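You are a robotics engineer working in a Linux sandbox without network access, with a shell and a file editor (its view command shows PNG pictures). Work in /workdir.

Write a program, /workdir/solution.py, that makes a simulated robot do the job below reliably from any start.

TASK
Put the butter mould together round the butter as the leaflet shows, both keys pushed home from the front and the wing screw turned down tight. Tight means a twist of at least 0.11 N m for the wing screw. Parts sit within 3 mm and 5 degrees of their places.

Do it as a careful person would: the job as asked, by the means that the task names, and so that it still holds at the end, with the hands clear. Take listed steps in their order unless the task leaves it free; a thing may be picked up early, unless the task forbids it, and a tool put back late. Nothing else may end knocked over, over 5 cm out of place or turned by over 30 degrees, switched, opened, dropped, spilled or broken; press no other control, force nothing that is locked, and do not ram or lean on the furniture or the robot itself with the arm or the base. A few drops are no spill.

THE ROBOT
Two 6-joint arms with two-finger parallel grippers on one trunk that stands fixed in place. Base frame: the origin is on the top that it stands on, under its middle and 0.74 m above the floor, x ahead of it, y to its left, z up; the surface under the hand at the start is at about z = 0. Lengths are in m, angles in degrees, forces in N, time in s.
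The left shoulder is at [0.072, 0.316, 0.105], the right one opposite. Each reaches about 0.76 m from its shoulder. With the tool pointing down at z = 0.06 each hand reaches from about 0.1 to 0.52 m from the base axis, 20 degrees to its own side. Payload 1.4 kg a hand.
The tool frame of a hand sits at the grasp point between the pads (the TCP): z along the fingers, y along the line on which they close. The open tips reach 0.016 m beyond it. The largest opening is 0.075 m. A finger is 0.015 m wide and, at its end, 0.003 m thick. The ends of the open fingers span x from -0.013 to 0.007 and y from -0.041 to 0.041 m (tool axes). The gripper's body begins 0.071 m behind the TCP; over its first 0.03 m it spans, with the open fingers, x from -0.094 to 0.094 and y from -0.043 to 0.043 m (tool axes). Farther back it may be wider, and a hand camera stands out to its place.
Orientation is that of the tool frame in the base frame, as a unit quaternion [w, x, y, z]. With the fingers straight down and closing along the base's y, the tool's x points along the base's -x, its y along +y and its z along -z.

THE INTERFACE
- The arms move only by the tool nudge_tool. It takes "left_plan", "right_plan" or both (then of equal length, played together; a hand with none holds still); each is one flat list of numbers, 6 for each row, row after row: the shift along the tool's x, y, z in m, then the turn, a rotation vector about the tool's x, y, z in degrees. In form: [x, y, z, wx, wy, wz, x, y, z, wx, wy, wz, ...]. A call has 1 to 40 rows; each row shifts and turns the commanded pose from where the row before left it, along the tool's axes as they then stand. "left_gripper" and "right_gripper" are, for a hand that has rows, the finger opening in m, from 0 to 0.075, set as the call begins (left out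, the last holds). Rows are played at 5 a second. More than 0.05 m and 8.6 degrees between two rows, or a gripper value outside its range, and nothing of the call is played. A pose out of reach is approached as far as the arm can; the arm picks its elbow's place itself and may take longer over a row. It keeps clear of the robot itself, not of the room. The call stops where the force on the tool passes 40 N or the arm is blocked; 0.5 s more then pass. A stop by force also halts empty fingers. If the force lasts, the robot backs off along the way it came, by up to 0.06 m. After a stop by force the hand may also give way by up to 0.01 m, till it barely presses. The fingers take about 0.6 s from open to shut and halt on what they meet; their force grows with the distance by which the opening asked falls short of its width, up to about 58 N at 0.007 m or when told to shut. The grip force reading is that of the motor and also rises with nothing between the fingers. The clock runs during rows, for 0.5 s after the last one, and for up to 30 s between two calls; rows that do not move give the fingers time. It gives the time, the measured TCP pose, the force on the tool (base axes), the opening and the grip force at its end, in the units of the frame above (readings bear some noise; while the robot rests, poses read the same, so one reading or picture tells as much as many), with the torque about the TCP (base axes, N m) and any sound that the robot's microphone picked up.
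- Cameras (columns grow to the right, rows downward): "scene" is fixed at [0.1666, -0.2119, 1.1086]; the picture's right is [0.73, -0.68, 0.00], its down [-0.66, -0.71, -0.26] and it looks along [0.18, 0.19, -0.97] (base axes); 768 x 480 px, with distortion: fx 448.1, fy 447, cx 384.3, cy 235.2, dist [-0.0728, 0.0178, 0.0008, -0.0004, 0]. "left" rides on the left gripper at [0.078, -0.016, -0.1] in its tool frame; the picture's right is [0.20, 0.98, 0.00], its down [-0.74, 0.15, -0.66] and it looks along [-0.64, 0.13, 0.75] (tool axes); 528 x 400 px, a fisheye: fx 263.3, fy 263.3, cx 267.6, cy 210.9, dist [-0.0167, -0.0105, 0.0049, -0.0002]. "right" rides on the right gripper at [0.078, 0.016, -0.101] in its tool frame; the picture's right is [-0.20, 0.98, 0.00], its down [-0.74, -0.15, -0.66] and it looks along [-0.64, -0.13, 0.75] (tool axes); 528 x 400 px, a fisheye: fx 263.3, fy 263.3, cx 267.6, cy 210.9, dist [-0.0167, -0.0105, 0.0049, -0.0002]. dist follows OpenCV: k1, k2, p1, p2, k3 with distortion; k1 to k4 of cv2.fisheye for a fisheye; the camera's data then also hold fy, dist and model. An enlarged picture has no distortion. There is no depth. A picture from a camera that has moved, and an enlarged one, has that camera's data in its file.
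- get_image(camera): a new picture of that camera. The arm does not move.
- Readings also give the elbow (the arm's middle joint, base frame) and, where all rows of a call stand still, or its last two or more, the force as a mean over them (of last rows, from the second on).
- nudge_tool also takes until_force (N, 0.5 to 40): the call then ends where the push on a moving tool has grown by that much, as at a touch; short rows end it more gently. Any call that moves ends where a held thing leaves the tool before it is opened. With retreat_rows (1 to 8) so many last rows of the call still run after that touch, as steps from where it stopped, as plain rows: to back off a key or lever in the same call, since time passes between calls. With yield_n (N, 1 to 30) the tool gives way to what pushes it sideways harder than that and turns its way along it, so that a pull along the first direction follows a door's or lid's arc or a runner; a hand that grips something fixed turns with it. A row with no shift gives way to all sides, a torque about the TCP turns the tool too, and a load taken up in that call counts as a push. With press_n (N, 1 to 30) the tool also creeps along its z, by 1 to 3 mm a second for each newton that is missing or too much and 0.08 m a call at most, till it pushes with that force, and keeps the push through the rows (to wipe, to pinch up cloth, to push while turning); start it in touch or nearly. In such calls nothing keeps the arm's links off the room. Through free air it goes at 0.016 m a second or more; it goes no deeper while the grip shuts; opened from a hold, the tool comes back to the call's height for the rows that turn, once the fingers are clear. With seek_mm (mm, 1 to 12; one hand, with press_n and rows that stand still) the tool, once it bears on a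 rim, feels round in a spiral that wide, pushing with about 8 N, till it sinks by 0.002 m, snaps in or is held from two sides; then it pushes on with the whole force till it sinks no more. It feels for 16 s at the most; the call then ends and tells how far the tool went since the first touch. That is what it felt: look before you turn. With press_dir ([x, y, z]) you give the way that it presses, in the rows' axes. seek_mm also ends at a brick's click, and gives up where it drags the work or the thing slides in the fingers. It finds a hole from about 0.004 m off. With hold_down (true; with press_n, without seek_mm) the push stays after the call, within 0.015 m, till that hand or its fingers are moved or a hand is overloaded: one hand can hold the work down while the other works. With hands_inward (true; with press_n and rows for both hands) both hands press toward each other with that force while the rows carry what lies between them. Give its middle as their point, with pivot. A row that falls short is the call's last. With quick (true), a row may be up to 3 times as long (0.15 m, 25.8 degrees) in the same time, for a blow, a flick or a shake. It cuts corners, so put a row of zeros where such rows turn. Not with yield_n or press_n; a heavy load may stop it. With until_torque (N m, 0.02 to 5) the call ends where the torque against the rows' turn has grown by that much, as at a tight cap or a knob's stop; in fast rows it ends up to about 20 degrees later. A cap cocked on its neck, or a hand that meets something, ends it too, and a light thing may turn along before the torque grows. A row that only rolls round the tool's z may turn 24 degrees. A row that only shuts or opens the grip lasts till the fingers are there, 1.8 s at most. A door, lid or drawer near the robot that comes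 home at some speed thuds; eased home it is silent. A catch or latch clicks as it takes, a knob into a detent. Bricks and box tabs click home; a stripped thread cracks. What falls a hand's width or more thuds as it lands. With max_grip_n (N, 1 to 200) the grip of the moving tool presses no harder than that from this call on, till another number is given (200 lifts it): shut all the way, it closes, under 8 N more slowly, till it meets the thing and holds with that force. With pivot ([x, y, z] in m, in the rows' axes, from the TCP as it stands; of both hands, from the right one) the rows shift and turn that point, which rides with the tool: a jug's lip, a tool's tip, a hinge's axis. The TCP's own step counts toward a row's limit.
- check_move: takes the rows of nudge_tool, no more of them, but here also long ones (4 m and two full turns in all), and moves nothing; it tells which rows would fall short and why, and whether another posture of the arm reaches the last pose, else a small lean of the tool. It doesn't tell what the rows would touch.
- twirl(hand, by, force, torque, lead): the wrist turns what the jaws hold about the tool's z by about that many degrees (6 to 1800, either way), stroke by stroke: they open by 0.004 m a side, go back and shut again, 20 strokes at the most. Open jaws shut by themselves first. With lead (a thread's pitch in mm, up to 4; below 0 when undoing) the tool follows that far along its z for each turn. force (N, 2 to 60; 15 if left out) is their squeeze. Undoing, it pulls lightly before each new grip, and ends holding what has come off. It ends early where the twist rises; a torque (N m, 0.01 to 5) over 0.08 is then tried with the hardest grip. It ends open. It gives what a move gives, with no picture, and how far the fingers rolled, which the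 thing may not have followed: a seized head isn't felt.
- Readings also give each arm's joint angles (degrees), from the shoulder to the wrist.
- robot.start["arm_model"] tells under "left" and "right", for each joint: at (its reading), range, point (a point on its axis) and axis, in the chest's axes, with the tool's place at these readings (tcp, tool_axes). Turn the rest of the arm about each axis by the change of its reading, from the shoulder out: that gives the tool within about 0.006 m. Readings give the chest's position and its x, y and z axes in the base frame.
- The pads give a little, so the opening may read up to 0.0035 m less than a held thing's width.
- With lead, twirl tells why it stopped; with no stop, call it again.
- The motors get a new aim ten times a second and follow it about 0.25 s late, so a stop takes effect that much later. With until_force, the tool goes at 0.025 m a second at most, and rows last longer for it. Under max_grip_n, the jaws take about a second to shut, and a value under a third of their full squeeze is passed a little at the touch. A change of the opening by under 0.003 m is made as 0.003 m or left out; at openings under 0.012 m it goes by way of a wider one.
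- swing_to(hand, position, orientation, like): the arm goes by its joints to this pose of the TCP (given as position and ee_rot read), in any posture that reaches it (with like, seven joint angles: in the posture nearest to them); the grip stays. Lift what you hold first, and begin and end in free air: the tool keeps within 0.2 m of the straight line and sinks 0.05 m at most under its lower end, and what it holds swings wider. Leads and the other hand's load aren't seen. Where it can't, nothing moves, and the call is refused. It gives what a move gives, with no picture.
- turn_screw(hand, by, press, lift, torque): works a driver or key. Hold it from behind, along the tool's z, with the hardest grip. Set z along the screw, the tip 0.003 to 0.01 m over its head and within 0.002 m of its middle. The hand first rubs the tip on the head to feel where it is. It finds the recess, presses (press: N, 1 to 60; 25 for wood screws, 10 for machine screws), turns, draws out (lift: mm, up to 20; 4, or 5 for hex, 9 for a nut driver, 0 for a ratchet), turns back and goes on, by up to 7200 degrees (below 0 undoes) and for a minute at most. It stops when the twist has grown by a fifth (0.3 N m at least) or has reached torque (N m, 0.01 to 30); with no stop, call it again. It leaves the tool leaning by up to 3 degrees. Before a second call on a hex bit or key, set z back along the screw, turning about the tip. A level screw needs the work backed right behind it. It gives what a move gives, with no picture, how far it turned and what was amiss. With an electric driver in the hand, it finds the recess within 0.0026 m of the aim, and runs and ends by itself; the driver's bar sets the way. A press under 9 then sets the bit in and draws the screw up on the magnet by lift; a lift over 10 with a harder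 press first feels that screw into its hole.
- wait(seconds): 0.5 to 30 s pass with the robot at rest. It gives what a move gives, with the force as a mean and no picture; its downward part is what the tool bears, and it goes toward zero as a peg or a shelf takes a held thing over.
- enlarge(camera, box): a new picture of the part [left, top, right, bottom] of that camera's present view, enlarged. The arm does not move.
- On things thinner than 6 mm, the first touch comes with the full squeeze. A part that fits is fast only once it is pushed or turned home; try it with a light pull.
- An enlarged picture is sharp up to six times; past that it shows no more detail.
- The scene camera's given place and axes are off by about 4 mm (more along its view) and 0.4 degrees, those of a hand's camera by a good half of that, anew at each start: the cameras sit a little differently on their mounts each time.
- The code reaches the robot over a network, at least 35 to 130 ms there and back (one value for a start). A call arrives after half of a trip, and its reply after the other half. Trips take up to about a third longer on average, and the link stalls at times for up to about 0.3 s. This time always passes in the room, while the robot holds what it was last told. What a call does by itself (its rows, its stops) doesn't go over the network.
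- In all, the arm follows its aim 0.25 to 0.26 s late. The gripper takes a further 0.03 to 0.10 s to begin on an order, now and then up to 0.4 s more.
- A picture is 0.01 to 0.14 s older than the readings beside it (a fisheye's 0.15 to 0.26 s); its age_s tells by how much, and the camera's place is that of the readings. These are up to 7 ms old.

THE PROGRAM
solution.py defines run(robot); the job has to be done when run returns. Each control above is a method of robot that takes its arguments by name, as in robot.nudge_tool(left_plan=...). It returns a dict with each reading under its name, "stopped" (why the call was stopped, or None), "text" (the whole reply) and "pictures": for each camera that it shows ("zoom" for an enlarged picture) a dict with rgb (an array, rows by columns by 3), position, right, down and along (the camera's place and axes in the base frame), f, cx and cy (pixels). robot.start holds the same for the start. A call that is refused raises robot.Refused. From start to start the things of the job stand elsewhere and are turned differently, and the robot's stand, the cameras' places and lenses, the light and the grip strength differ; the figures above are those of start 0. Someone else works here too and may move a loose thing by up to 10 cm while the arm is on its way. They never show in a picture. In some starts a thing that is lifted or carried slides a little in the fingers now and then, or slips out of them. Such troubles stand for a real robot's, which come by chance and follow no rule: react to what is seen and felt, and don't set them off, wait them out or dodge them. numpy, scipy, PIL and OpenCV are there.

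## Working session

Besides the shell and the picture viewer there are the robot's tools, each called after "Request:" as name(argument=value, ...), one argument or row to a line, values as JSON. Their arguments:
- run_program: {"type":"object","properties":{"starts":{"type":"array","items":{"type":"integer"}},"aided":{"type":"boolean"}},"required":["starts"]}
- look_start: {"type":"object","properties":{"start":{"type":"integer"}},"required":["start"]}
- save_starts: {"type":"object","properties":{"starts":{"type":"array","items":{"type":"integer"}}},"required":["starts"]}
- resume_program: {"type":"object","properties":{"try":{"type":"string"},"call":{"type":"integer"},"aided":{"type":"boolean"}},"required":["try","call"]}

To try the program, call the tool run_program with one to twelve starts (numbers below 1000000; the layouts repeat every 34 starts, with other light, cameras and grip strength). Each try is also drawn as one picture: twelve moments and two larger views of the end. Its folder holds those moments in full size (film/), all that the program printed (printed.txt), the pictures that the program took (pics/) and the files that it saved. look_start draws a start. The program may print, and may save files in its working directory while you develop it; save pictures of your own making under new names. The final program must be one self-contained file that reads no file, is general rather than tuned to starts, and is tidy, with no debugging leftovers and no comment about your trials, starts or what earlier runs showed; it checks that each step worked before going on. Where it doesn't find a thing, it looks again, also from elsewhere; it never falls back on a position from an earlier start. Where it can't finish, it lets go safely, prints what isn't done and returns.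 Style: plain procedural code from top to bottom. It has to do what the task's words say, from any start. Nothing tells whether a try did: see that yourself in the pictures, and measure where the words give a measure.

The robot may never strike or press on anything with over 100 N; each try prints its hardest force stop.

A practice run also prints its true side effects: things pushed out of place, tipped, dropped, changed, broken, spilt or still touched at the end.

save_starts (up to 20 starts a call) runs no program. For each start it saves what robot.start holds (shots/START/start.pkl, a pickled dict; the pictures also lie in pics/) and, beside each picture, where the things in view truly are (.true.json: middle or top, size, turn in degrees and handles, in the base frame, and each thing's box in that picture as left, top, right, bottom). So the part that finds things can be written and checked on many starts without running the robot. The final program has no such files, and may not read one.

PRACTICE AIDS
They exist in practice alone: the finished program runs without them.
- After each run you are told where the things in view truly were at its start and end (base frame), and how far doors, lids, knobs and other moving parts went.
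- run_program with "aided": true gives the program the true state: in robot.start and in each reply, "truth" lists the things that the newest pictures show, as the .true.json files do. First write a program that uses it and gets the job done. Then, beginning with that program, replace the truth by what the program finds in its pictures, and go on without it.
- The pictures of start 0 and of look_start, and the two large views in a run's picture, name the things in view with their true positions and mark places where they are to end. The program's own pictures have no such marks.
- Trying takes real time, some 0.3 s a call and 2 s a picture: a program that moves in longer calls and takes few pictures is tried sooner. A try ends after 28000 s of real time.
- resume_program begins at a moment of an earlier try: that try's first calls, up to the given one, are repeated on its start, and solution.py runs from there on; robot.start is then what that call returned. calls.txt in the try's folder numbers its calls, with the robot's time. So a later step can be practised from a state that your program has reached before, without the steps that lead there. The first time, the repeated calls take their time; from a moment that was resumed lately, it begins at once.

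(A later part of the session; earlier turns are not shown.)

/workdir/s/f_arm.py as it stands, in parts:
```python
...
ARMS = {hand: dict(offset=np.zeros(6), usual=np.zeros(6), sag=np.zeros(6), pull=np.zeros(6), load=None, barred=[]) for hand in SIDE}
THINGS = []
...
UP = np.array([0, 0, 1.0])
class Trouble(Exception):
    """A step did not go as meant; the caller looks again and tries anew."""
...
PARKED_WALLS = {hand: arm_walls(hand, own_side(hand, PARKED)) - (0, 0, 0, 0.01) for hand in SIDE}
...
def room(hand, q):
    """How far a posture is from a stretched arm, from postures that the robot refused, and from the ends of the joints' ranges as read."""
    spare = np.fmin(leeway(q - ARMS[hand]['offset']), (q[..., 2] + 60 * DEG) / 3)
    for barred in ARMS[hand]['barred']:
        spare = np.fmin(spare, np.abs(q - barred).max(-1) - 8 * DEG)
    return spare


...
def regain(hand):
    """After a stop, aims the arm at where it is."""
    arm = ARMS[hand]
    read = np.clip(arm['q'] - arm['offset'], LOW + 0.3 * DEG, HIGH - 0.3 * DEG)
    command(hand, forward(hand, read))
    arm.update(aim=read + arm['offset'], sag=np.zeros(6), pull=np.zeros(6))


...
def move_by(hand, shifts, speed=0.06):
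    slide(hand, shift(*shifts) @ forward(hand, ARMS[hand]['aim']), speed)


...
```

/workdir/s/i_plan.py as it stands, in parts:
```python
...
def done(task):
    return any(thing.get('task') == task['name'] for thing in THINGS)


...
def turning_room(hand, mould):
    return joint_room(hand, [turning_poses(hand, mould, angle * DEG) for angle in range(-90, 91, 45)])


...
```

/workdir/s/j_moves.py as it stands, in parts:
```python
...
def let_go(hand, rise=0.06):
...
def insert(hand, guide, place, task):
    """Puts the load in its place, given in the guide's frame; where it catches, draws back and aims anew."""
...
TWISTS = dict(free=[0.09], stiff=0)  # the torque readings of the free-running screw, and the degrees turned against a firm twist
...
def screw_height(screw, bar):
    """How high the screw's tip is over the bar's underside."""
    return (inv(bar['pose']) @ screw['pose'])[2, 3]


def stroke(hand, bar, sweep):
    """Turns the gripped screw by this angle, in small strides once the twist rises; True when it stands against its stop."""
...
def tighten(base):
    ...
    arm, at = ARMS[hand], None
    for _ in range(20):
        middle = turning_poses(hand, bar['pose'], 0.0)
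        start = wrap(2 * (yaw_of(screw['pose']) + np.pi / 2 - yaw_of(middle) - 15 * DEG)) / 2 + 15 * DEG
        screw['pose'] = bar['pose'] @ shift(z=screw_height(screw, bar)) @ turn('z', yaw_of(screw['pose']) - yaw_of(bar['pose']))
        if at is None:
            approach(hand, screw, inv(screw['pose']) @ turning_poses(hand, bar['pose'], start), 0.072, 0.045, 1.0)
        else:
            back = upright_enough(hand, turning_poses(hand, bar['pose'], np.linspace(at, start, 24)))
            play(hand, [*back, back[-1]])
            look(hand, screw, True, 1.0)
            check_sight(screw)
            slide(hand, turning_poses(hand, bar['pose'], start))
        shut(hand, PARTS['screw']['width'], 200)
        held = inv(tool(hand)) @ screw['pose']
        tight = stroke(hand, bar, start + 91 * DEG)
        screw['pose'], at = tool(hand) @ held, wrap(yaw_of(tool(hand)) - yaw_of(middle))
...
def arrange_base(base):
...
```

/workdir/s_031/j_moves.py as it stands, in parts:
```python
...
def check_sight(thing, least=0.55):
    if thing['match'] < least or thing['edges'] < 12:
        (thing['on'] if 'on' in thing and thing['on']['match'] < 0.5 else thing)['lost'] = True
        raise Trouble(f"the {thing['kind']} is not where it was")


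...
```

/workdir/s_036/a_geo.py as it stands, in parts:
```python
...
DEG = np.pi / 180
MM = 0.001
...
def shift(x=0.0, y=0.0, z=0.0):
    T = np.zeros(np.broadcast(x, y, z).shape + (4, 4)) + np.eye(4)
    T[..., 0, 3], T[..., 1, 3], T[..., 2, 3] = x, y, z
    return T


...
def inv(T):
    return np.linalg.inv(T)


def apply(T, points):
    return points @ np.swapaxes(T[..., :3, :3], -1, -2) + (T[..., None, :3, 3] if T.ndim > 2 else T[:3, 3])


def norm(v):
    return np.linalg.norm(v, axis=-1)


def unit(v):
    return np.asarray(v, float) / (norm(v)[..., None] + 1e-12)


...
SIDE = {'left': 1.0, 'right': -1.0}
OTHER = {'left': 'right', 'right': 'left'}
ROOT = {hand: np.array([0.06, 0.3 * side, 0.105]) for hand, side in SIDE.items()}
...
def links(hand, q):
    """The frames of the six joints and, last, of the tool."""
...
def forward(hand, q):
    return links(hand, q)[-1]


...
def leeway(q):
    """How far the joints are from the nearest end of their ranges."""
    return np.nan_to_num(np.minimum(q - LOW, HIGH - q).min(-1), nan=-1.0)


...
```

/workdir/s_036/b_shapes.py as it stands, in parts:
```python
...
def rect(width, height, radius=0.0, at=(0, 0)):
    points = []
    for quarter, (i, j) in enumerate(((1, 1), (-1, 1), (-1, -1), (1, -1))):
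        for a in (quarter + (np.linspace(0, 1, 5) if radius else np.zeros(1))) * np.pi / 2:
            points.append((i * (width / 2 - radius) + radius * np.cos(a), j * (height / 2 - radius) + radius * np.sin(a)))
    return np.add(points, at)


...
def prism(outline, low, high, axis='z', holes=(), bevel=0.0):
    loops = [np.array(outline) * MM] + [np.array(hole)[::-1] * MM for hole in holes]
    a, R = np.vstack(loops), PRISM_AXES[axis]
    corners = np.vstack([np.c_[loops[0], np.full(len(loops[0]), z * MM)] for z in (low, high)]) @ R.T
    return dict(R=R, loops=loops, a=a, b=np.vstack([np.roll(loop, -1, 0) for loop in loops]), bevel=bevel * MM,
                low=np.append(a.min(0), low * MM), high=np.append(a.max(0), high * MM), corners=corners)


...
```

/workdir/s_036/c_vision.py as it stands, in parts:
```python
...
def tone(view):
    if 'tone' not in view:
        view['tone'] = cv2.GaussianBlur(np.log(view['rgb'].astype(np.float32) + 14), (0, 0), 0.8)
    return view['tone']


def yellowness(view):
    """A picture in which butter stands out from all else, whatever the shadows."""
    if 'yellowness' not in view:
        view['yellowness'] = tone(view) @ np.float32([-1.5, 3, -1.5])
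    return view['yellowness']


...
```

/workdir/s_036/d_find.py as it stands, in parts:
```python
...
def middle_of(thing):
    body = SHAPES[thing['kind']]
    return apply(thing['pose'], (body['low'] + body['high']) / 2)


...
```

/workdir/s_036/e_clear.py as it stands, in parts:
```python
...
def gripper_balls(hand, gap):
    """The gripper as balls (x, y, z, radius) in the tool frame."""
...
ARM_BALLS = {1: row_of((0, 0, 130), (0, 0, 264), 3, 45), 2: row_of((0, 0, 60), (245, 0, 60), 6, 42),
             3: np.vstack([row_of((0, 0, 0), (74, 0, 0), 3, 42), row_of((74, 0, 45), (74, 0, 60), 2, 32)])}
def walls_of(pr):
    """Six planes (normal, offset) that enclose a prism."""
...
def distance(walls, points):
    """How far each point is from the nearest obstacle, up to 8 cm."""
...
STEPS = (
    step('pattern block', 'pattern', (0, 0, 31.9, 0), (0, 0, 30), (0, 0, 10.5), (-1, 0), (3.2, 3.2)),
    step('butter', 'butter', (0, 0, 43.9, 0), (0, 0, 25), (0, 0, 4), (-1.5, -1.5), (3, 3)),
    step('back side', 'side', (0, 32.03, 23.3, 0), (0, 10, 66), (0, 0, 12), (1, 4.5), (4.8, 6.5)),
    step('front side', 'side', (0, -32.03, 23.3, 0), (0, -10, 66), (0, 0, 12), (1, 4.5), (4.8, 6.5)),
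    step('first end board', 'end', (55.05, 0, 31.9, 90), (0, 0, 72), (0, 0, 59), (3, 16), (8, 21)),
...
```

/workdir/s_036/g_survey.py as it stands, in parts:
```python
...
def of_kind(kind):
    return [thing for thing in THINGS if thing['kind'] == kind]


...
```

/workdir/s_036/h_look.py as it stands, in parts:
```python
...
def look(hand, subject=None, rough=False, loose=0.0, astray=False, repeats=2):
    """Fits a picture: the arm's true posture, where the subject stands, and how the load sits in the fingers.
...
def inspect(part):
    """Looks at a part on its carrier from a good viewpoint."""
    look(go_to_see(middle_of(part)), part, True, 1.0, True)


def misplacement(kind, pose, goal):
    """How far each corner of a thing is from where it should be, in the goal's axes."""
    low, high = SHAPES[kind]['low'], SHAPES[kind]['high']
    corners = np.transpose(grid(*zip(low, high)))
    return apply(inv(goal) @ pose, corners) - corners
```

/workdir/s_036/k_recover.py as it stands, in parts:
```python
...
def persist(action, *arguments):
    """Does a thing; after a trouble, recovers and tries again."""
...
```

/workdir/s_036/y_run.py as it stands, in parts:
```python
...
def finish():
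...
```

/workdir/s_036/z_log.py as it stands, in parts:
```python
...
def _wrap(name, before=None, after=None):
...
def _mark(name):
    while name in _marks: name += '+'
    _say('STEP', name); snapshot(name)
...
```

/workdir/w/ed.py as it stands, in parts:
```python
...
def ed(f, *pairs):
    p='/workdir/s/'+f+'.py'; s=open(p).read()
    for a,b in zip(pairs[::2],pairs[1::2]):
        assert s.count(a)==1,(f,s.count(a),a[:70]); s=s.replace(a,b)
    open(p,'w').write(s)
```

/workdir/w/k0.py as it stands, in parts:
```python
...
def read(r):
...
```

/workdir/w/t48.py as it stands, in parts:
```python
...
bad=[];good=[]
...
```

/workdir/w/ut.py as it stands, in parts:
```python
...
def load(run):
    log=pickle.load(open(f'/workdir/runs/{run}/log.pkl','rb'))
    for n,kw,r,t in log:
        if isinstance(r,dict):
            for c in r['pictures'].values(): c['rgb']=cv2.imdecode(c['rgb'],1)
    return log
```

```bash
cd /workdir && cat w/ed.py && cat w/t13.py && cat w/t48.py && cat > /tmp/e1.py <<'EOF'
import sys; sys.path.insert(0,'w')
from ed import ed
ed('j_moves',
"TWISTS = dict(free=[0.09], stiff=0)  # the torque readings of the free-running screw, and the degrees turned against a firm twist",
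"TWISTS = dict(free=[0.09], calm=12, stiff=0)  # torque readings of the free-running screw; degrees turned since the last twist, and against a firm one",
"    return q[np.cumprod(room(hand, q) > 1.2 * DEG) > 0]",
"    return q[np.cumprod(leeway(q - ARMS[hand]['offset']) > 1.2 * DEG) > 0]",
"""    k, stride = 0, 10
    while k < len(q) - 1:
        k = min(k + stride, len(q) - 1)
""","""    k, twist = 0, 0
    while k < len(q) - 1:
        stride = 10 if TWISTS['calm'] >= 12 else 2 if twist < 0.25 else 1
        k = min(k + stride, len(q) - 1)
""",
"""        if twist > 0.42 or TWISTS['stiff'] > 120:
            return True
        stride = 10 if twist < 0.07 else 2 if twist < 0.25 else 1
""","""        TWISTS['calm'] = (TWISTS['calm'] + stride) * (twist < 0.07)
        if twist > 0.42 or TWISTS['stiff'] > 120:
            regain(hand)
            return True
""",
"""def tighten(base):
    \"\"\"Turns the screw down by half turns, taking the wing anew for each, till it is tight.\"\"\"
    screw, bar = of_kind('screw')[0], of_kind('bar')[0]
    hand = max(SIDE, key=lambda hand: turning_room(hand, bar['pose']))
    arm, at = ARMS[hand], None
""","""def turn_down(screw, bar):
    \"\"\"Turns the screw by half turns, taking the wing anew for each, till it stands against its stop.\"\"\"
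    hand, at = max(SIDE, key=lambda hand: turning_room(hand, bar['pose'])), None
""",
"""        tight = stroke(hand, bar, start + 91 * DEG)
""","""        screw['stopped'] = stroke(hand, bar, start + 91 * DEG)
""",
"""        if tight:
            move_by(hand, 0.05 * UP)
            look(hand, screw, True, 1.0)
            check_sight(screw)
            if screw_height(screw, bar) > 0.0015:
                raise Trouble('the wing screw binds before it is down')
            return
    raise Trouble('the wing screw does not get tight')
""","""        if screw['stopped']:
            return move_by(hand, 0.05 * UP)
    raise Trouble('the wing screw does not get tight')


def tighten(screw, bar):
    if not screw.get('stopped'):
        turn_down(screw, bar)
    inspect(screw)
    check_sight(screw)
    if screw_height(screw, bar) > 0.0015:
        screw['stopped'] = False
        raise Trouble('the wing screw binds before it is down')
""",
"            base['sited'] = False\n", "            base.pop('site', None)\n",
"""    let_go(hand)
    part['pose'] = pose
""","""    let_go(hand)
    part['pose'] = pose
    if under and root['kind'] == 'base':
        part['on'] = root
""")
ed('k_recover',"    thing.update(sited=False, confirmed=norm(middle_of(thing) - apply(found['pose'] @ inv(thing['pose']), middle_of(thing))) < 0.015)",
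"    thing['confirmed'] = norm(middle_of(thing) - apply(found['pose'] @ inv(thing['pose']), middle_of(thing))) < 0.015")
ed('y_run',"""    if not base.get('sited') and not done(STEPS[7]):
        arrange_base(base)
        base['sited'] = True
""","""    if not done(STEPS[7]) and ('site' not in base or norm(misplacement('base', base['pose'], base['site'])).max() > 0.03):
        arrange_base(base)
        base['site'] = base['pose']
""","    persist(tighten, base)","    persist(tighten, of_kind('screw')[0], of_kind('bar')[0])")
ed('z_log',"_wrap('tighten', lambda base: _mark('tighten'))","_wrap('tighten', lambda *a: _mark('tighten'))",
"    try: finish()","    for t in THINGS:\n        if t.pop('sited', 0): t['site'] = t['pose']\n    try: finish()")
ed('c_vision',
'''def colours(view):''','''def image_of(view, butter):
    return yellowness(view) if butter else tone(view)


def colours(view):''',
'''def edge_maps(view, blur):''','''def edge_maps(view, blur, butter):''',
'''    if blur not in view:
        smooth = cv2.GaussianBlur(tone(view), (0, 0), 1.0)''','''    if (blur, butter) not in view:
        smooth = cv2.GaussianBlur(image_of(view, butter), (0, 0), 1.0)''',
'''        xx, xy, yy = (cv2.transform(g, np.ones((1, 3))) for g in (gx * gx, gx * gy, gy * gy))''',
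'''        xx, xy, yy = (g if butter else cv2.transform(g, np.ones((1, 3))) for g in (gx * gx, gx * gy, gy * gy))''',
'''        view[blur] = np.array([cv2.GaussianBlur(m, (0, 0), 0.5 + blur / 3) for m in maps])
    return view[blur]''','''        view[blur, butter] = np.array([cv2.GaussianBlur(m, (0, 0), 0.5 + blur / 3) for m in maps])
    return view[blur, butter]''',
'''def edge_support(view, uv, normals, blur):
    maps = edge_maps(view, blur)
    k = np.round(np.arctan2(normals[:, 1], normals[:, 0]) * 12 / np.pi).astype(int) % 12''',
'''def edge_support(maps, uv, normals):
    k = np.round(np.arctan2(normals[..., 1], normals[..., 0]) * 12 / np.pi).astype(int) % 12''',
'''        score = sum(edge_support(t['view'], t['uv'] + np.moveaxis(t['slope'] @ tries.T, 2, 0), t['normals'], blur).sum(1) for t in terms)''',
'''        score = sum(edge_support(edge_maps(t['view'], blur, t['butter']), t['uv'] + np.moveaxis(t['slope'] @ tries.T, 2, 0), t['normals']).sum(1) for t in terms)''',
'''        image = yellowness(term['view']) if term['thing']['kind'] == 'butter' else tone(term['view'])
''','''        image = image_of(term['view'], term['butter'])
''',
'''    return dict(view=view, thing=thing, uv=uv, normals=unit(tangent[i, ::-1] * (-1, 1)), scale=view['f'] / norm(points - C[:3, 3]),
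                motion=''','''    return dict(view=view, thing=thing, uv=uv, normals=unit(tangent[i, ::-1] * (-1, 1)), scale=view['f'] / norm(points - C[:3, 3]),
                butter=thing['kind'] == 'butter', motion=''')
EOF
python3 /tmp/e1.py; grep -n "arm\['aim'\]\|arm\[" s/j_moves.py | sed -n '/3[0-9][0-9]:/p'; grep -n "edge_support\|edge_maps" w/*.py | head
```

```text
import sys
def ed(f, *pairs):
    p='/workdir/s/'+f+'.py'; s=open(p).read()
    for a,b in zip(pairs[::2],pairs[1::2]):
        assert s.count(a)==1,(f,s.count(a),a[:70]); s=s.replace(a,b)
    open(p,'w').write(s)
exec(open('/workdir/w/env.py').read())
def world(i):
    THINGS[:]=[dict(kind=t['kind'],pose=t['pose'] if not t['tilt'] else flat(*t['centre'][:2],yaw_of(t['pose']))@resting('screw',LYING_SCREW)) for t in truth(i) if t['kind'] not in('side','end') and (t['kind']!='screw' or t['tilt'] or t['pose'][2,3]<.003)]
    rack=of_kind('rack')[0]
    for kind,y,_ in RACK_SLOTS+(() if of_kind('screw') else (('screw',80.7,0),)): THINGS.append(dict(kind=kind,pose=rack['pose']@shift(0,y*MM,.005),on=rack))
    ys=[t['pose'][1,3] for t in THINGS]; L=of_kind('leaflet')[0]['pose']
    TABLE['inland']=np.clip(np.minimum(np.minimum(CELLS[...,0]+.1,L[0,3]+.06-CELLS[...,0]),np.minimum(CELLS[...,1]-min(min(ys)-.08,-.45),max(max(ys)+.2,.56)-CELLS[...,1])),0,9)
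def fmt(P): return f"({P[0,3]*1e3:.0f},{P[1,3]*1e3:.0f},{yaw_of(P)/DEG:.0f})"
if __name__=='__main__':
  for i in map(int,sys.argv[1:]):
    world(i); base=of_kind('base')[0]; t0=time.time()
    try: way=plan_base(base)
    except Trouble as e: print(i,e); continue
    t1=time.time()-t0
    legs=[g for n,(p,g) in enumerate(way) if n==0 or way[n-1][1]!=g]
    o=f"{i} {fmt(base['pose'])}->{fmt(way[-1][0]) if way else ''} n{len(way)} legs{legs} {t1:.0f}s "
    for n in range(4):
        t=way and in_the_way(base,way)
        if not t: break
        o+=' move '+t['kind']
        try: t['pose']=choose_relay(t,np.ones((2,len(PARTS[t['kind']]['grips']))),[dict(kind='base',pose=p) for p,g in way])[2]
        except Trouble: o+='(!!)'; break
    o+='|'
    if way: base['pose']=way[-1][0]
    for task in STEPS:
        c=[t for t in of_kind(task['kind']) if t.get('on') is not base]
        if not c: continue
        part=c[0]; o+=' '+task['kind'][:3]+':'
        try:
          for n in range(4):
            onward=onward_merits(part,base,task); ch=choose_grip(part,onward)
            if ch: o+=ch[0][0].upper(); break
            if takeable(part,part['pose'])<0 and part['kind']!='butter' and 'on' not in part:
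                h,T,wy=choose_push(part); o+=f'({h[0]}push{norm(wy)*1e3:.0f} {fmt(part["pose"])})'; part['pose']=shift(*wy-0.012*unit(wy))@part['pose']; continue
            h,g,p=choose_relay(part,onward); o+=h[0]+(f'{p[2,3]*1e3:.0f}' if part['kind']=='butter' else ''); part['pose']=p; part.pop('on',None)
        except Trouble as e: o+='!!'+fmt(part['pose'])+str(e)
        part.update(on=base,pose=base['pose']@task['places'][0],task=task['name'])
    print(o,f'{time.time()-t0:.0f}s',flush=True)
exec(open('/workdir/w/env.py').read())
import re
out,Q=pickle.load(open('runs/037_start10/probe.pkl','rb'))
bad=[];good=[]
for n,(hand,path,txt) in enumerate(out):
    m=re.search(r'\(row (\d+): ([^;]*); short by (\S+) m',txt)
    k=int(m[1])-1 if m else 35
    good+=[(hand,path[j]) for j in range(5,k)][-6:]
    if m and k>5: bad.append((hand,path[k],m[2][-4:],n%3,float(m[3])))
def model(hand,q):
    return clearance(hand,q[None],gripper_balls(hand,.075),np.concatenate([FIXTURES,PARKED_WALLS[OTHER[hand]]]),-1)[0]
if __name__=='__main__':
  G=np.array([model(*g) for g in good]); print('good',len(G),np.percentile(G,[0,5,25,50])/MM)
  for why in ('body',' arm'):
    for c in range(3):
        B=np.array([model(b[0],b[1]) for b in bad if b[2]==why and b[3]==c])
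        if len(B): print(why,c,len(B),np.percentile(B,[0,25,50,75,95,100])/MM)
  for b in [b for b in bad if model(b[0],b[1])>.003][:25]:
    T=forward(b[0],b[1]); print(b[0][0],b[2],b[3],(b[1]/DEG).round(),(T[:3,3]/MM).round(),round(model(b[0],b[1])/MM),b[4])
303:    play(hand, [arm['aim'], *first_turn(forward(hand, arm['aim']))])
374:    play(hand, paced(hand, [arm['aim'], *q[1:]], 0.06))
377:        play(hand, [arm['aim']] * 2)
379:    play(hand, [arm['q']] * 2)
w/v0.py:129:def edge_maps(c, blur):
w/v0.py:141:    maps = edge_maps(c, blur); H, W = maps.shape[1:]
```

```bash
cd /workdir && sed -i "s/back = upright_enough(hand, turning_poses(hand, bar\['pose'\], np.linspace(at, start, 24)))/back = upright_enough(hand, turning_poses(hand, bar['pose'], np.linspace(at, start, 24)))/" s/j_moves.py && ./mk && cat > w/t50.py <<'EOF'
import sys; sys.argv=sys.argv[:1]; src=open('w/t48.py').read().replace("__name__=='__main__'","0"); exec(src)
def pts_of(hand,q):
    fr=links(hand,q); balls=gripper_balls(hand,.075)
    pts=np.concatenate([apply(fr[6],balls[:,:3])]+[apply(fr[k],b[:,:3]) for k,b in ARM_BALLS.items()]); rad=np.concatenate([balls[:,3]]+[b[:,3] for b in ARM_BALLS.values()])
    u=apply(inv(fr[1]),pts[:len(balls)]); u[:,2]-=np.clip(u[:,2],0,.264)
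    return pts,rad,(norm(u)-balls[:,3]).min(),(distance(PARKED_WALLS[OTHER[hand]],pts)-rad).min()
def pack(L):
    d=[pts_of(g[0],g[1]) for g in L]; return np.array([x[0] for x in d]),d[0][1],np.array([x[2] for x in d]),np.array([x[3] for x in d])
G,B=pack(good),pack(bad)
def ev(trunk,root,plate,ua):
    F=np.array([walls_of(prism(rect(*trunk[:2],at=(trunk[2],0)),0,900))]+[walls_of(prism(rect(*size,at=r[:2]/MM),0,h)) for r in ROOT.values() for size,h in ((root[:2],root[2]),(plate[:2],plate[2]))])
    o=[]
    for P,rad,u,oth in (G,B): o.append(np.minimum(np.minimum((distance(F,P)-rad).min(1),u-ua*MM),oth)>2.5*MM)
    return o
print(len(good),len(bad))
for c in [((200,110,-50),(80,80,140),(80,204,12),62),((200,110,-50),(80,80,140),(100,224,35),62),((200,110,-50),(80,80,140),(100,224,35),48),((200,110,-50),(80,80,140),(100,224,25),48),((200,110,-50),(80,80,140),(100,224,45),48),
  ((200,110,-50),(80,80,140),(110,234,35),48),((200,110,-50),(90,90,140),(100,224,35),48),((200,110,-50),(80,80,140),(100,224,35),42),((200,110,-50),(80,80,140),(100,224,35),54),((140,80,-50),(80,80,140),(100,224,35),48),((140,80,-50),(80,80,100),(100,224,35),48)]:
    g,b=ev(*c); print(c,g.sum(),b.sum())
g,b=ev((200,110,-50),(80,80,140),(100,224,35),48)
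for k in np.flatnonzero(b):
    x=bad[k]; print(x[0][0],x[2],(x[1]/DEG).round(),(forward(x[0],x[1])[:3,3]/MM).round(),round(B[2][k]/MM),round(B[3][k]/MM))
EOF
python3 w/t50.py
```

```text
4193 280
((200, 110, -50), (80, 80, 140), (80, 204, 12), 62) 2063 20
((200, 110, -50), (80, 80, 140), (100, 224, 35), 62) 2039 14
((200, 110, -50), (80, 80, 140), (100, 224, 35), 48) 2409 24
((200, 110, -50), (80, 80, 140), (100, 224, 25), 48) 2427 27
((200, 110, -50), (80, 80, 140), (100, 224, 45), 48) 2389 19
((200, 110, -50), (80, 80, 140), (110, 234, 35), 48) 2389 23
((200, 110, -50), (90, 90, 140), (100, 224, 35), 48) 2400 22
((200, 110, -50), (80, 80, 140), (100, 224, 35), 42) 2527 48
((200, 110, -50), (80, 80, 140), (100, 224, 35), 54) 2265 19
((140, 80, -50), (80, 80, 140), (100, 224, 35), 48) 3032 32
((140, 80, -50), (80, 80, 100), (100, 224, 35), 48) 3038 32
r body [ 80. -39.  58.  56. -19. -85.] [  76. -137.   49.] 73 35
r body [  6. -40.  59.  63.   8. -71.] [ 187. -351.   52.] 51 35
r body [ 72.  54. -42.  74. -23.  56.] [113. 182.  53.] 229 32
l body [-31. -14.  54.  72.  27. -68.] [ 81. 158.  67.] 52 35
r body [-100.  -23.   45.   71.    8.   68.] [  55. -435.   67.] 62 35
l body [ 99. -32.  49.  65.   6. -24.] [ 76. 430.  75.] 70 35
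r body [ 90. -27.  51.  65.   9. -52.] [ 119. -176.   60.] 55 35
r body [ 38. -18.  46.  76.  -1.  86.] [ 125. -188.   62.] 60 35
r body [105. -31.  48.  69.  -3. -76.] [  54. -154.   74.] 68 35
l body [-76. -26.  54.  56.  13. -45.] [ 28. 145.  50.] 70 35
r body [-57. -52.  63.  57. -23.  51.] [ 205. -343.   70.] 56 35
l body [-84. -33.  49.  68.   4.  66.] [102. 166.  75.] 59 35
r body [ 58. -62.  67.  51.   2.  76.] [ 113. -143.   58.] 64 35
l body [ 91.  -9.  42.  78.  -6. -89.] [ 83. 427.  56.] 71 35
r body [ 43. -51.  60.  66.  31. -68.] [ 215. -321.   98.] 52 35
r body [ 79.   4.  36.  75.  -7. -73.] [ 109. -159.   39.] 96 35
r body [ 43. -19.  46.  71. -10.  34.] [ 106. -186.   72.] 57 35
l body [-80.  43. -29.  66.  -3. -60.] [ 111. -171.   50.] 235 6
l body [-81.  21.  15.   7.  10.  28.] [ 128. -194.   64.] 268 32
l body [-78.  28.   1.  28.   8. -96.] [ 102. -218.   77.] 261 5
r body [  81.   24.    9.   34.  -23. -104.] [109. 169.  42.] 259 35
r body [-86.  -2.  46.  73. -14.  55.] [ 143. -399.   51.] 67 35
l body [-76.  41. -24.  69.  47.  88.] [  78. -166.   70.] 235 15
r body [ 74.  45. -22.  53. -36.   3.] [ 95. 174.  38.] 212 8
```

```bash
cd /workdir && python3 - <<'EOF'
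s=open('w/t50.py').read()
i=s.index('for c in ['); j=s.index('    g,b=ev(*c)')
s=s[:i]+"for c in [((200,110,-50),(80,80,140),p,u) for p in ((80,204,60),(90,214,60),(100,224,60),(100,224,70),(100,240,60),(80,240,60),(120,240,60),(120,260,60),(100,224,85)) for u in (52,)]:\n"+s[j:]
s=s.replace("g,b=ev((200,110,-50),(80,80,140),(100,224,35),48)\nfor","g,b=ev((200,110,-50),(80,80,140),(100,240,60),52)\nfor")
open('w/t50.py','w').write(s)
EOF
python3 w/t50.py
```

```text
4193 280
((200, 110, -50), (80, 80, 140), (80, 204, 60), 52) 2312 8
((200, 110, -50), (80, 80, 140), (90, 214, 60), 52) 2276 3
((200, 110, -50), (80, 80, 140), (100, 224, 60), 52) 2237 1
((200, 110, -50), (80, 80, 140), (100, 224, 70), 52) 2192 1
((200, 110, -50), (80, 80, 140), (100, 240, 60), 52) 2207 1
((200, 110, -50), (80, 80, 140), (80, 240, 60), 52) 2250 2
((200, 110, -50), (80, 80, 140), (120, 240, 60), 52) 2162 1
((200, 110, -50), (80, 80, 140), (120, 260, 60), 52) 2134 1
((200, 110, -50), (80, 80, 140), (100, 224, 85), 52) 2096 0
r body [-57. -52.  63.  57. -23.  51.] [ 205. -343.   70.] 56 35
```

```bash
cd /workdir && cat > /tmp/e2.py <<'EOF'
import sys; sys.path.insert(0,'w')
from ed import ed
ed('e_clear',"((80, 204), 12))])","((100, 224), 60))])","min(-1) - 0.062)","min(-1) - 0.052)")
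ed('i_plan',"np.arange(0, 45, 8) * DEG) @ shift(z=-0.016))","np.arange(-40, 45, 8) * DEG) @ shift(z=-0.016))")
EOF
python3 /tmp/e2.py; (python3 w/t13.py 0 1 2 3 4 5 6 7 8 9 10 11 > /tmp/a.txt 2>&1 &  python3 w/t13.py 12 13 14 15 16 17 18 19 20 21 22 23 > /tmp/b.txt 2>&1; wait); cat /tmp/a.txt /tmp/b.txt
```

```text
0 (442,229,38)->(362,249,58) n5 legs[np.int32(2)] 11s | pat:L but:l44L sid:L sid:L end:L end:L pre:rL bar:L key:L key:L scr:L 14s
1 (418,166,-81)->(298,186,-71) n7 legs[np.int32(3)] 9s | pat:L but:l44L sid:L sid:L end:L end:L pre:R bar:lL key:L key:rL scr:L 11s
2 (439,104,-88)->(299,124,-98) n8 legs[np.int32(3)] 8s  move bar| pat:L but:r44L sid:L sid:L end:L end:L pre:L bar:L key:R key:rL scr:L 10s
3 (427,103,-163)->(267,163,107) n10 legs[np.int32(4)] 5s | pat:rL but:r5L sid:L sid:L end:L end:L pre:R bar:L key:L key:R scr:L 6s
4 (408,111,-89)->(308,131,-49) n6 legs[np.int32(3)] 5s | pat:R but:r5L sid:L sid:L end:L end:L pre:L bar:L key:rR key:R scr:L 7s
5 (406,105,-103)->(266,105,-23) n15 legs[np.int32(3)] 4s  move bar| pat:R but:R sid:L sid:L end:L end:L pre:R bar:L key:rR key:rR scr:L 8s
6 (423,238,91)->(323,278,31) n8 legs[np.int32(6)] 5s  move bar| pat:L but:L sid:L sid:L end:L end:L pre:L bar:L key:lL key:rL scr:L 9s
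7 (388,151,90)->(328,171,90) n4 legs[np.int32(6)] 9s | pat:L but:r44L sid:L sid:L end:L end:L pre:R bar:L key:L key:rL scr:L 10s
8 (420,253,-99)->(340,253,-69) n5 legs[np.int32(7)] 9s  move bar| pat:rL but:L sid:L sid:L end:L end:L pre:L bar:L key:L key:L scr:L 11s
9 (443,208,-87)->(303,208,-77) n8 legs[np.int32(3)] 7s  move bar| pat:rL but:l5L sid:L sid:L end:L end:L pre:R bar:L key:L key:L scr:L 10s
10 (239,51,71)->(219,91,81) n3 legs[np.int32(11)] 7s  move key(!!)| pat:rL but:R sid:L sid:L end:L end:L pre:R bar:L key:(rpush42 (144,-233,9))rL key:R scr:L 10s
11 (370,297,-94)->(290,257,-64) n7 legs[np.int32(7)] 10s  move bar| pat:L but:l5L sid:L sid:L end:L end:L pre:L bar:L key:L key:L scr:L 11s
12 (399,36,91)->(299,136,81) n6 legs[np.int32(6)] 7s | pat:rL but:r44L sid:L sid:L end:L end:L pre:L bar:L key:rL key:R scr:L 9s
13 (477,284,-16)->(357,244,-76) n7 legs[np.int32(3)] 8s | pat:rL but:r5L sid:L sid:L end:L end:L pre:L bar:L key:lL key:L scr:L 11s
14 (464,195,20)->(264,175,-90) n20 legs[np.int32(2)] 7s  move bar| pat:lL but:l44L sid:L sid:L end:L end:L pre:R bar:L key:R key:rL scr:L 10s
15 (445,181,-95)->(325,201,-55) n8 legs[np.int32(3)] 8s  move bar| pat:L but:l44L sid:L sid:L end:L end:L pre:rL bar:L key:L key:rL scr:L 12s
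16 (385,250,-92)->(365,250,-122) n4 legs[np.int32(7)] 11s | pat:L but:l5L sid:L sid:L end:L end:L pre:L bar:L key:L key:rL scr:L 14s
17 (393,189,87)->(333,209,97) n4 legs[np.int32(6)] 6s | pat:L but:L sid:L sid:L end:L end:L pre:L bar:L key:L key:rL scr:L 9s
18 (497,334,-2)->(317,274,28) n10 legs[np.int32(2)] 8s  move bar| pat:L but:L sid:L sid:L end:L end:L pre:L bar:L key:rL key:rL scr:lR 11s
19 (461,206,5)->(341,186,-55) n7 legs[np.int32(3)] 7s | pat:rL but:r44L sid:L sid:L end:L end:L pre:R bar:L key:rR key:L scr:L 9s
20 (446,222,177)->(306,262,137) n8 legs[np.int32(5)] 5s  move pattern| pat:L but:L sid:L sid:L end:L end:L pre:L bar:L key:rL key:rL scr:L 7s
21 (425,203,179)->(225,83,-91) n11 legs[np.int32(7)] 8s | pat:lL but:L sid:L sid:L end:L end:L pre:L bar:L key:R scr:L 9s
22 (517,242,1)->(277,202,11) n13 legs[np.int32(2)] 7s  move pattern move bar| pat:L but:l44L sid:L sid:L end:L end:L pre:L bar:rL key:L key:L scr:lR 11s
23 (426,-151,89)->(306,-151,89) n8 legs[np.int32(10)] 3s  move pattern(!!)| pat:(rpush72 (99,-449,-149))R but:R sid:L sid:L end:R end:R pre:R bar:(rpush42 (218,-133,-136))lL key:R key:R scr:L 7s
```

```bash
cd /workdir && cat w/raw.py w/dv.py w/ut.py | head -80; grep -v "  look\|  again" runs/036_start15/trace.txt | tail -32 | cut -c1-170
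```

```text
exec(open('/workdir/w/env.py').read())
ims=[];lab=[];last=None
for a in sys.argv[1:]:
    run,c=a.split(':')
    if run!=last: L=load(run); last=run
    n=int(c)
    while not (isinstance(L[n][2],dict) and L[n][2]['pictures']): n+=1
    ims.append(list(L[n][2]['pictures'].values())[0]['rgb']); lab.append(f'{run[4:]}:{n}')
sheet(ims,'/workdir/w/a.png',min(len(ims),3),None,lab)
# dev drawing helpers
def overlay(view, things, scene=None, scale=1, gain=1.2):
    im = cv2.resize(np.clip(view['rgb'] * gain, 0, 255).astype(np.uint8), None, fx=scale, fy=scale, interpolation=cv2.INTER_CUBIC)
    for t in things:
        o = outline(view, t, things if scene is None else scene, 3)
        for p in (o['uv'] + 0.5) * scale - 0.5:
            cv2.circle(im, (int(p[0] * 16), int(p[1] * 16)), 9, (0, 255, 0), -1, cv2.LINE_AA, 4)
    return im
PAL = np.array([(0, 0, 255), (255, 150, 0), (200, 0, 0), (255, 255, 0), (255, 255, 255), (0, 0, 0)])
def classes(view): return np.uint8(np.tensordot(np.array(list(colours(view).values())), PAL, (0, 0)))
import json
NAMES = {'mould base': 'base', 'pattern block': 'pattern', 'block of butter': 'butter', 'pressing block': 'press', 'long side': 'side', 'end board': 'end', 'wooden key': 'key', 'bridge bar': 'bar', 'wing screw': 'screw', 'drying block': 'rack', 'butter slab': 'slab', 'leaflet': 'leaflet'}
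def truth(i):
    T = {}
    for c in ('scene', 'left', 'right'):
        for t in json.load(open(f'/workdir/shots/{i % 34}/pics/000_{c}.true.json'))['things']:
            T[(t['name'], tuple(t['centre']))] = dict(kind=NAMES[t['name']], pose=shift(z=t['foot_top_z'][0]) @ flat(*t['centre'][:2], t['yaw'] * DEG), tilt=t['tilt'], centre=t['centre'])
    return list(T.values())
import pickle, cv2, numpy as np
def sheet(ims, path, cols=4, size=None, labels=None, gain=1.0):
    if size: ims=[cv2.resize(im,(size,int(round(size*im.shape[0]/im.shape[1]))),interpolation=cv2.INTER_AREA) for im in ims]
    h=max(i.shape[0] for i in ims); w=max(i.shape[1] for i in ims)
    W=np.zeros((h*((len(ims)+cols-1)//cols),w*min(cols,len(ims)),3),np.uint8)
    for k,im in enumerate(ims):
        im=np.ascontiguousarray(np.clip(im*gain,0,255).astype(np.uint8))
        if labels: cv2.putText(im,str(labels[k]),(3,16),0,0.55,(255,255,0),1,cv2.LINE_AA)
        W[k//cols*h:k//cols*h+im.shape[0],k%cols*w:k%cols*w+im.shape[1]]=im
    cv2.imwrite(path,W[...,::-1])
def load(run):
    log=pickle.load(open(f'/workdir/runs/{run}/log.pkl','rb'))
    for n,kw,r,t in log:
        if isinstance(r,dict):
            for c in r['pictures'].values(): c['rgb']=cv2.imdecode(c['rgb'],1)
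    return log
 245 TROUBLE play the left arm stopped: stopped in row 5 (left hand): the held thing left the tool; the commanded pose is now the measured one
 245 STEP recover
 248 inspect side
 252 found_at_home False
 252 search side
 301   found None 13
 301 TROUBLE refind the side cannot be found
 301 STEP recover+
 301 inspect side
 307 found_at_home False
 307 search side
 356   found None 13
 356 TROUBLE refind the side cannot be found
 356 STEP recover++
 356 inspect side
 362 found_at_home False
 362 search side
 411   found None 13
 411 TROUBLE refind the side cannot be found
 411 STEP recover+++
 411 inspect side
 417 found_at_home False
 417 search side
 466   found None 13
 466 TROUBLE refind the side cannot be found
 466 STEP recover++++
 466 inspect side
 472 found_at_home False
 472 search side
 521   found None 13
 521 TROUBLE refind the side cannot be found
 521 STEP recover+++++
```

```bash
cd /workdir && python3 - <<'EOF'
exec(open('w/env.py').read())
L=load('036_start15')
print([n for n in range(246,301) if L[n][0]=='get_image'])
EOF
python3 w/raw.py 036_start15:256 036_start15:259 036_start15:262 036_start15:265 036_start15:251 036_start15:252
```

```text
[251, 255, 258, 261, 264, 267, 272, 277, 282, 287, 290, 295, 298]
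```

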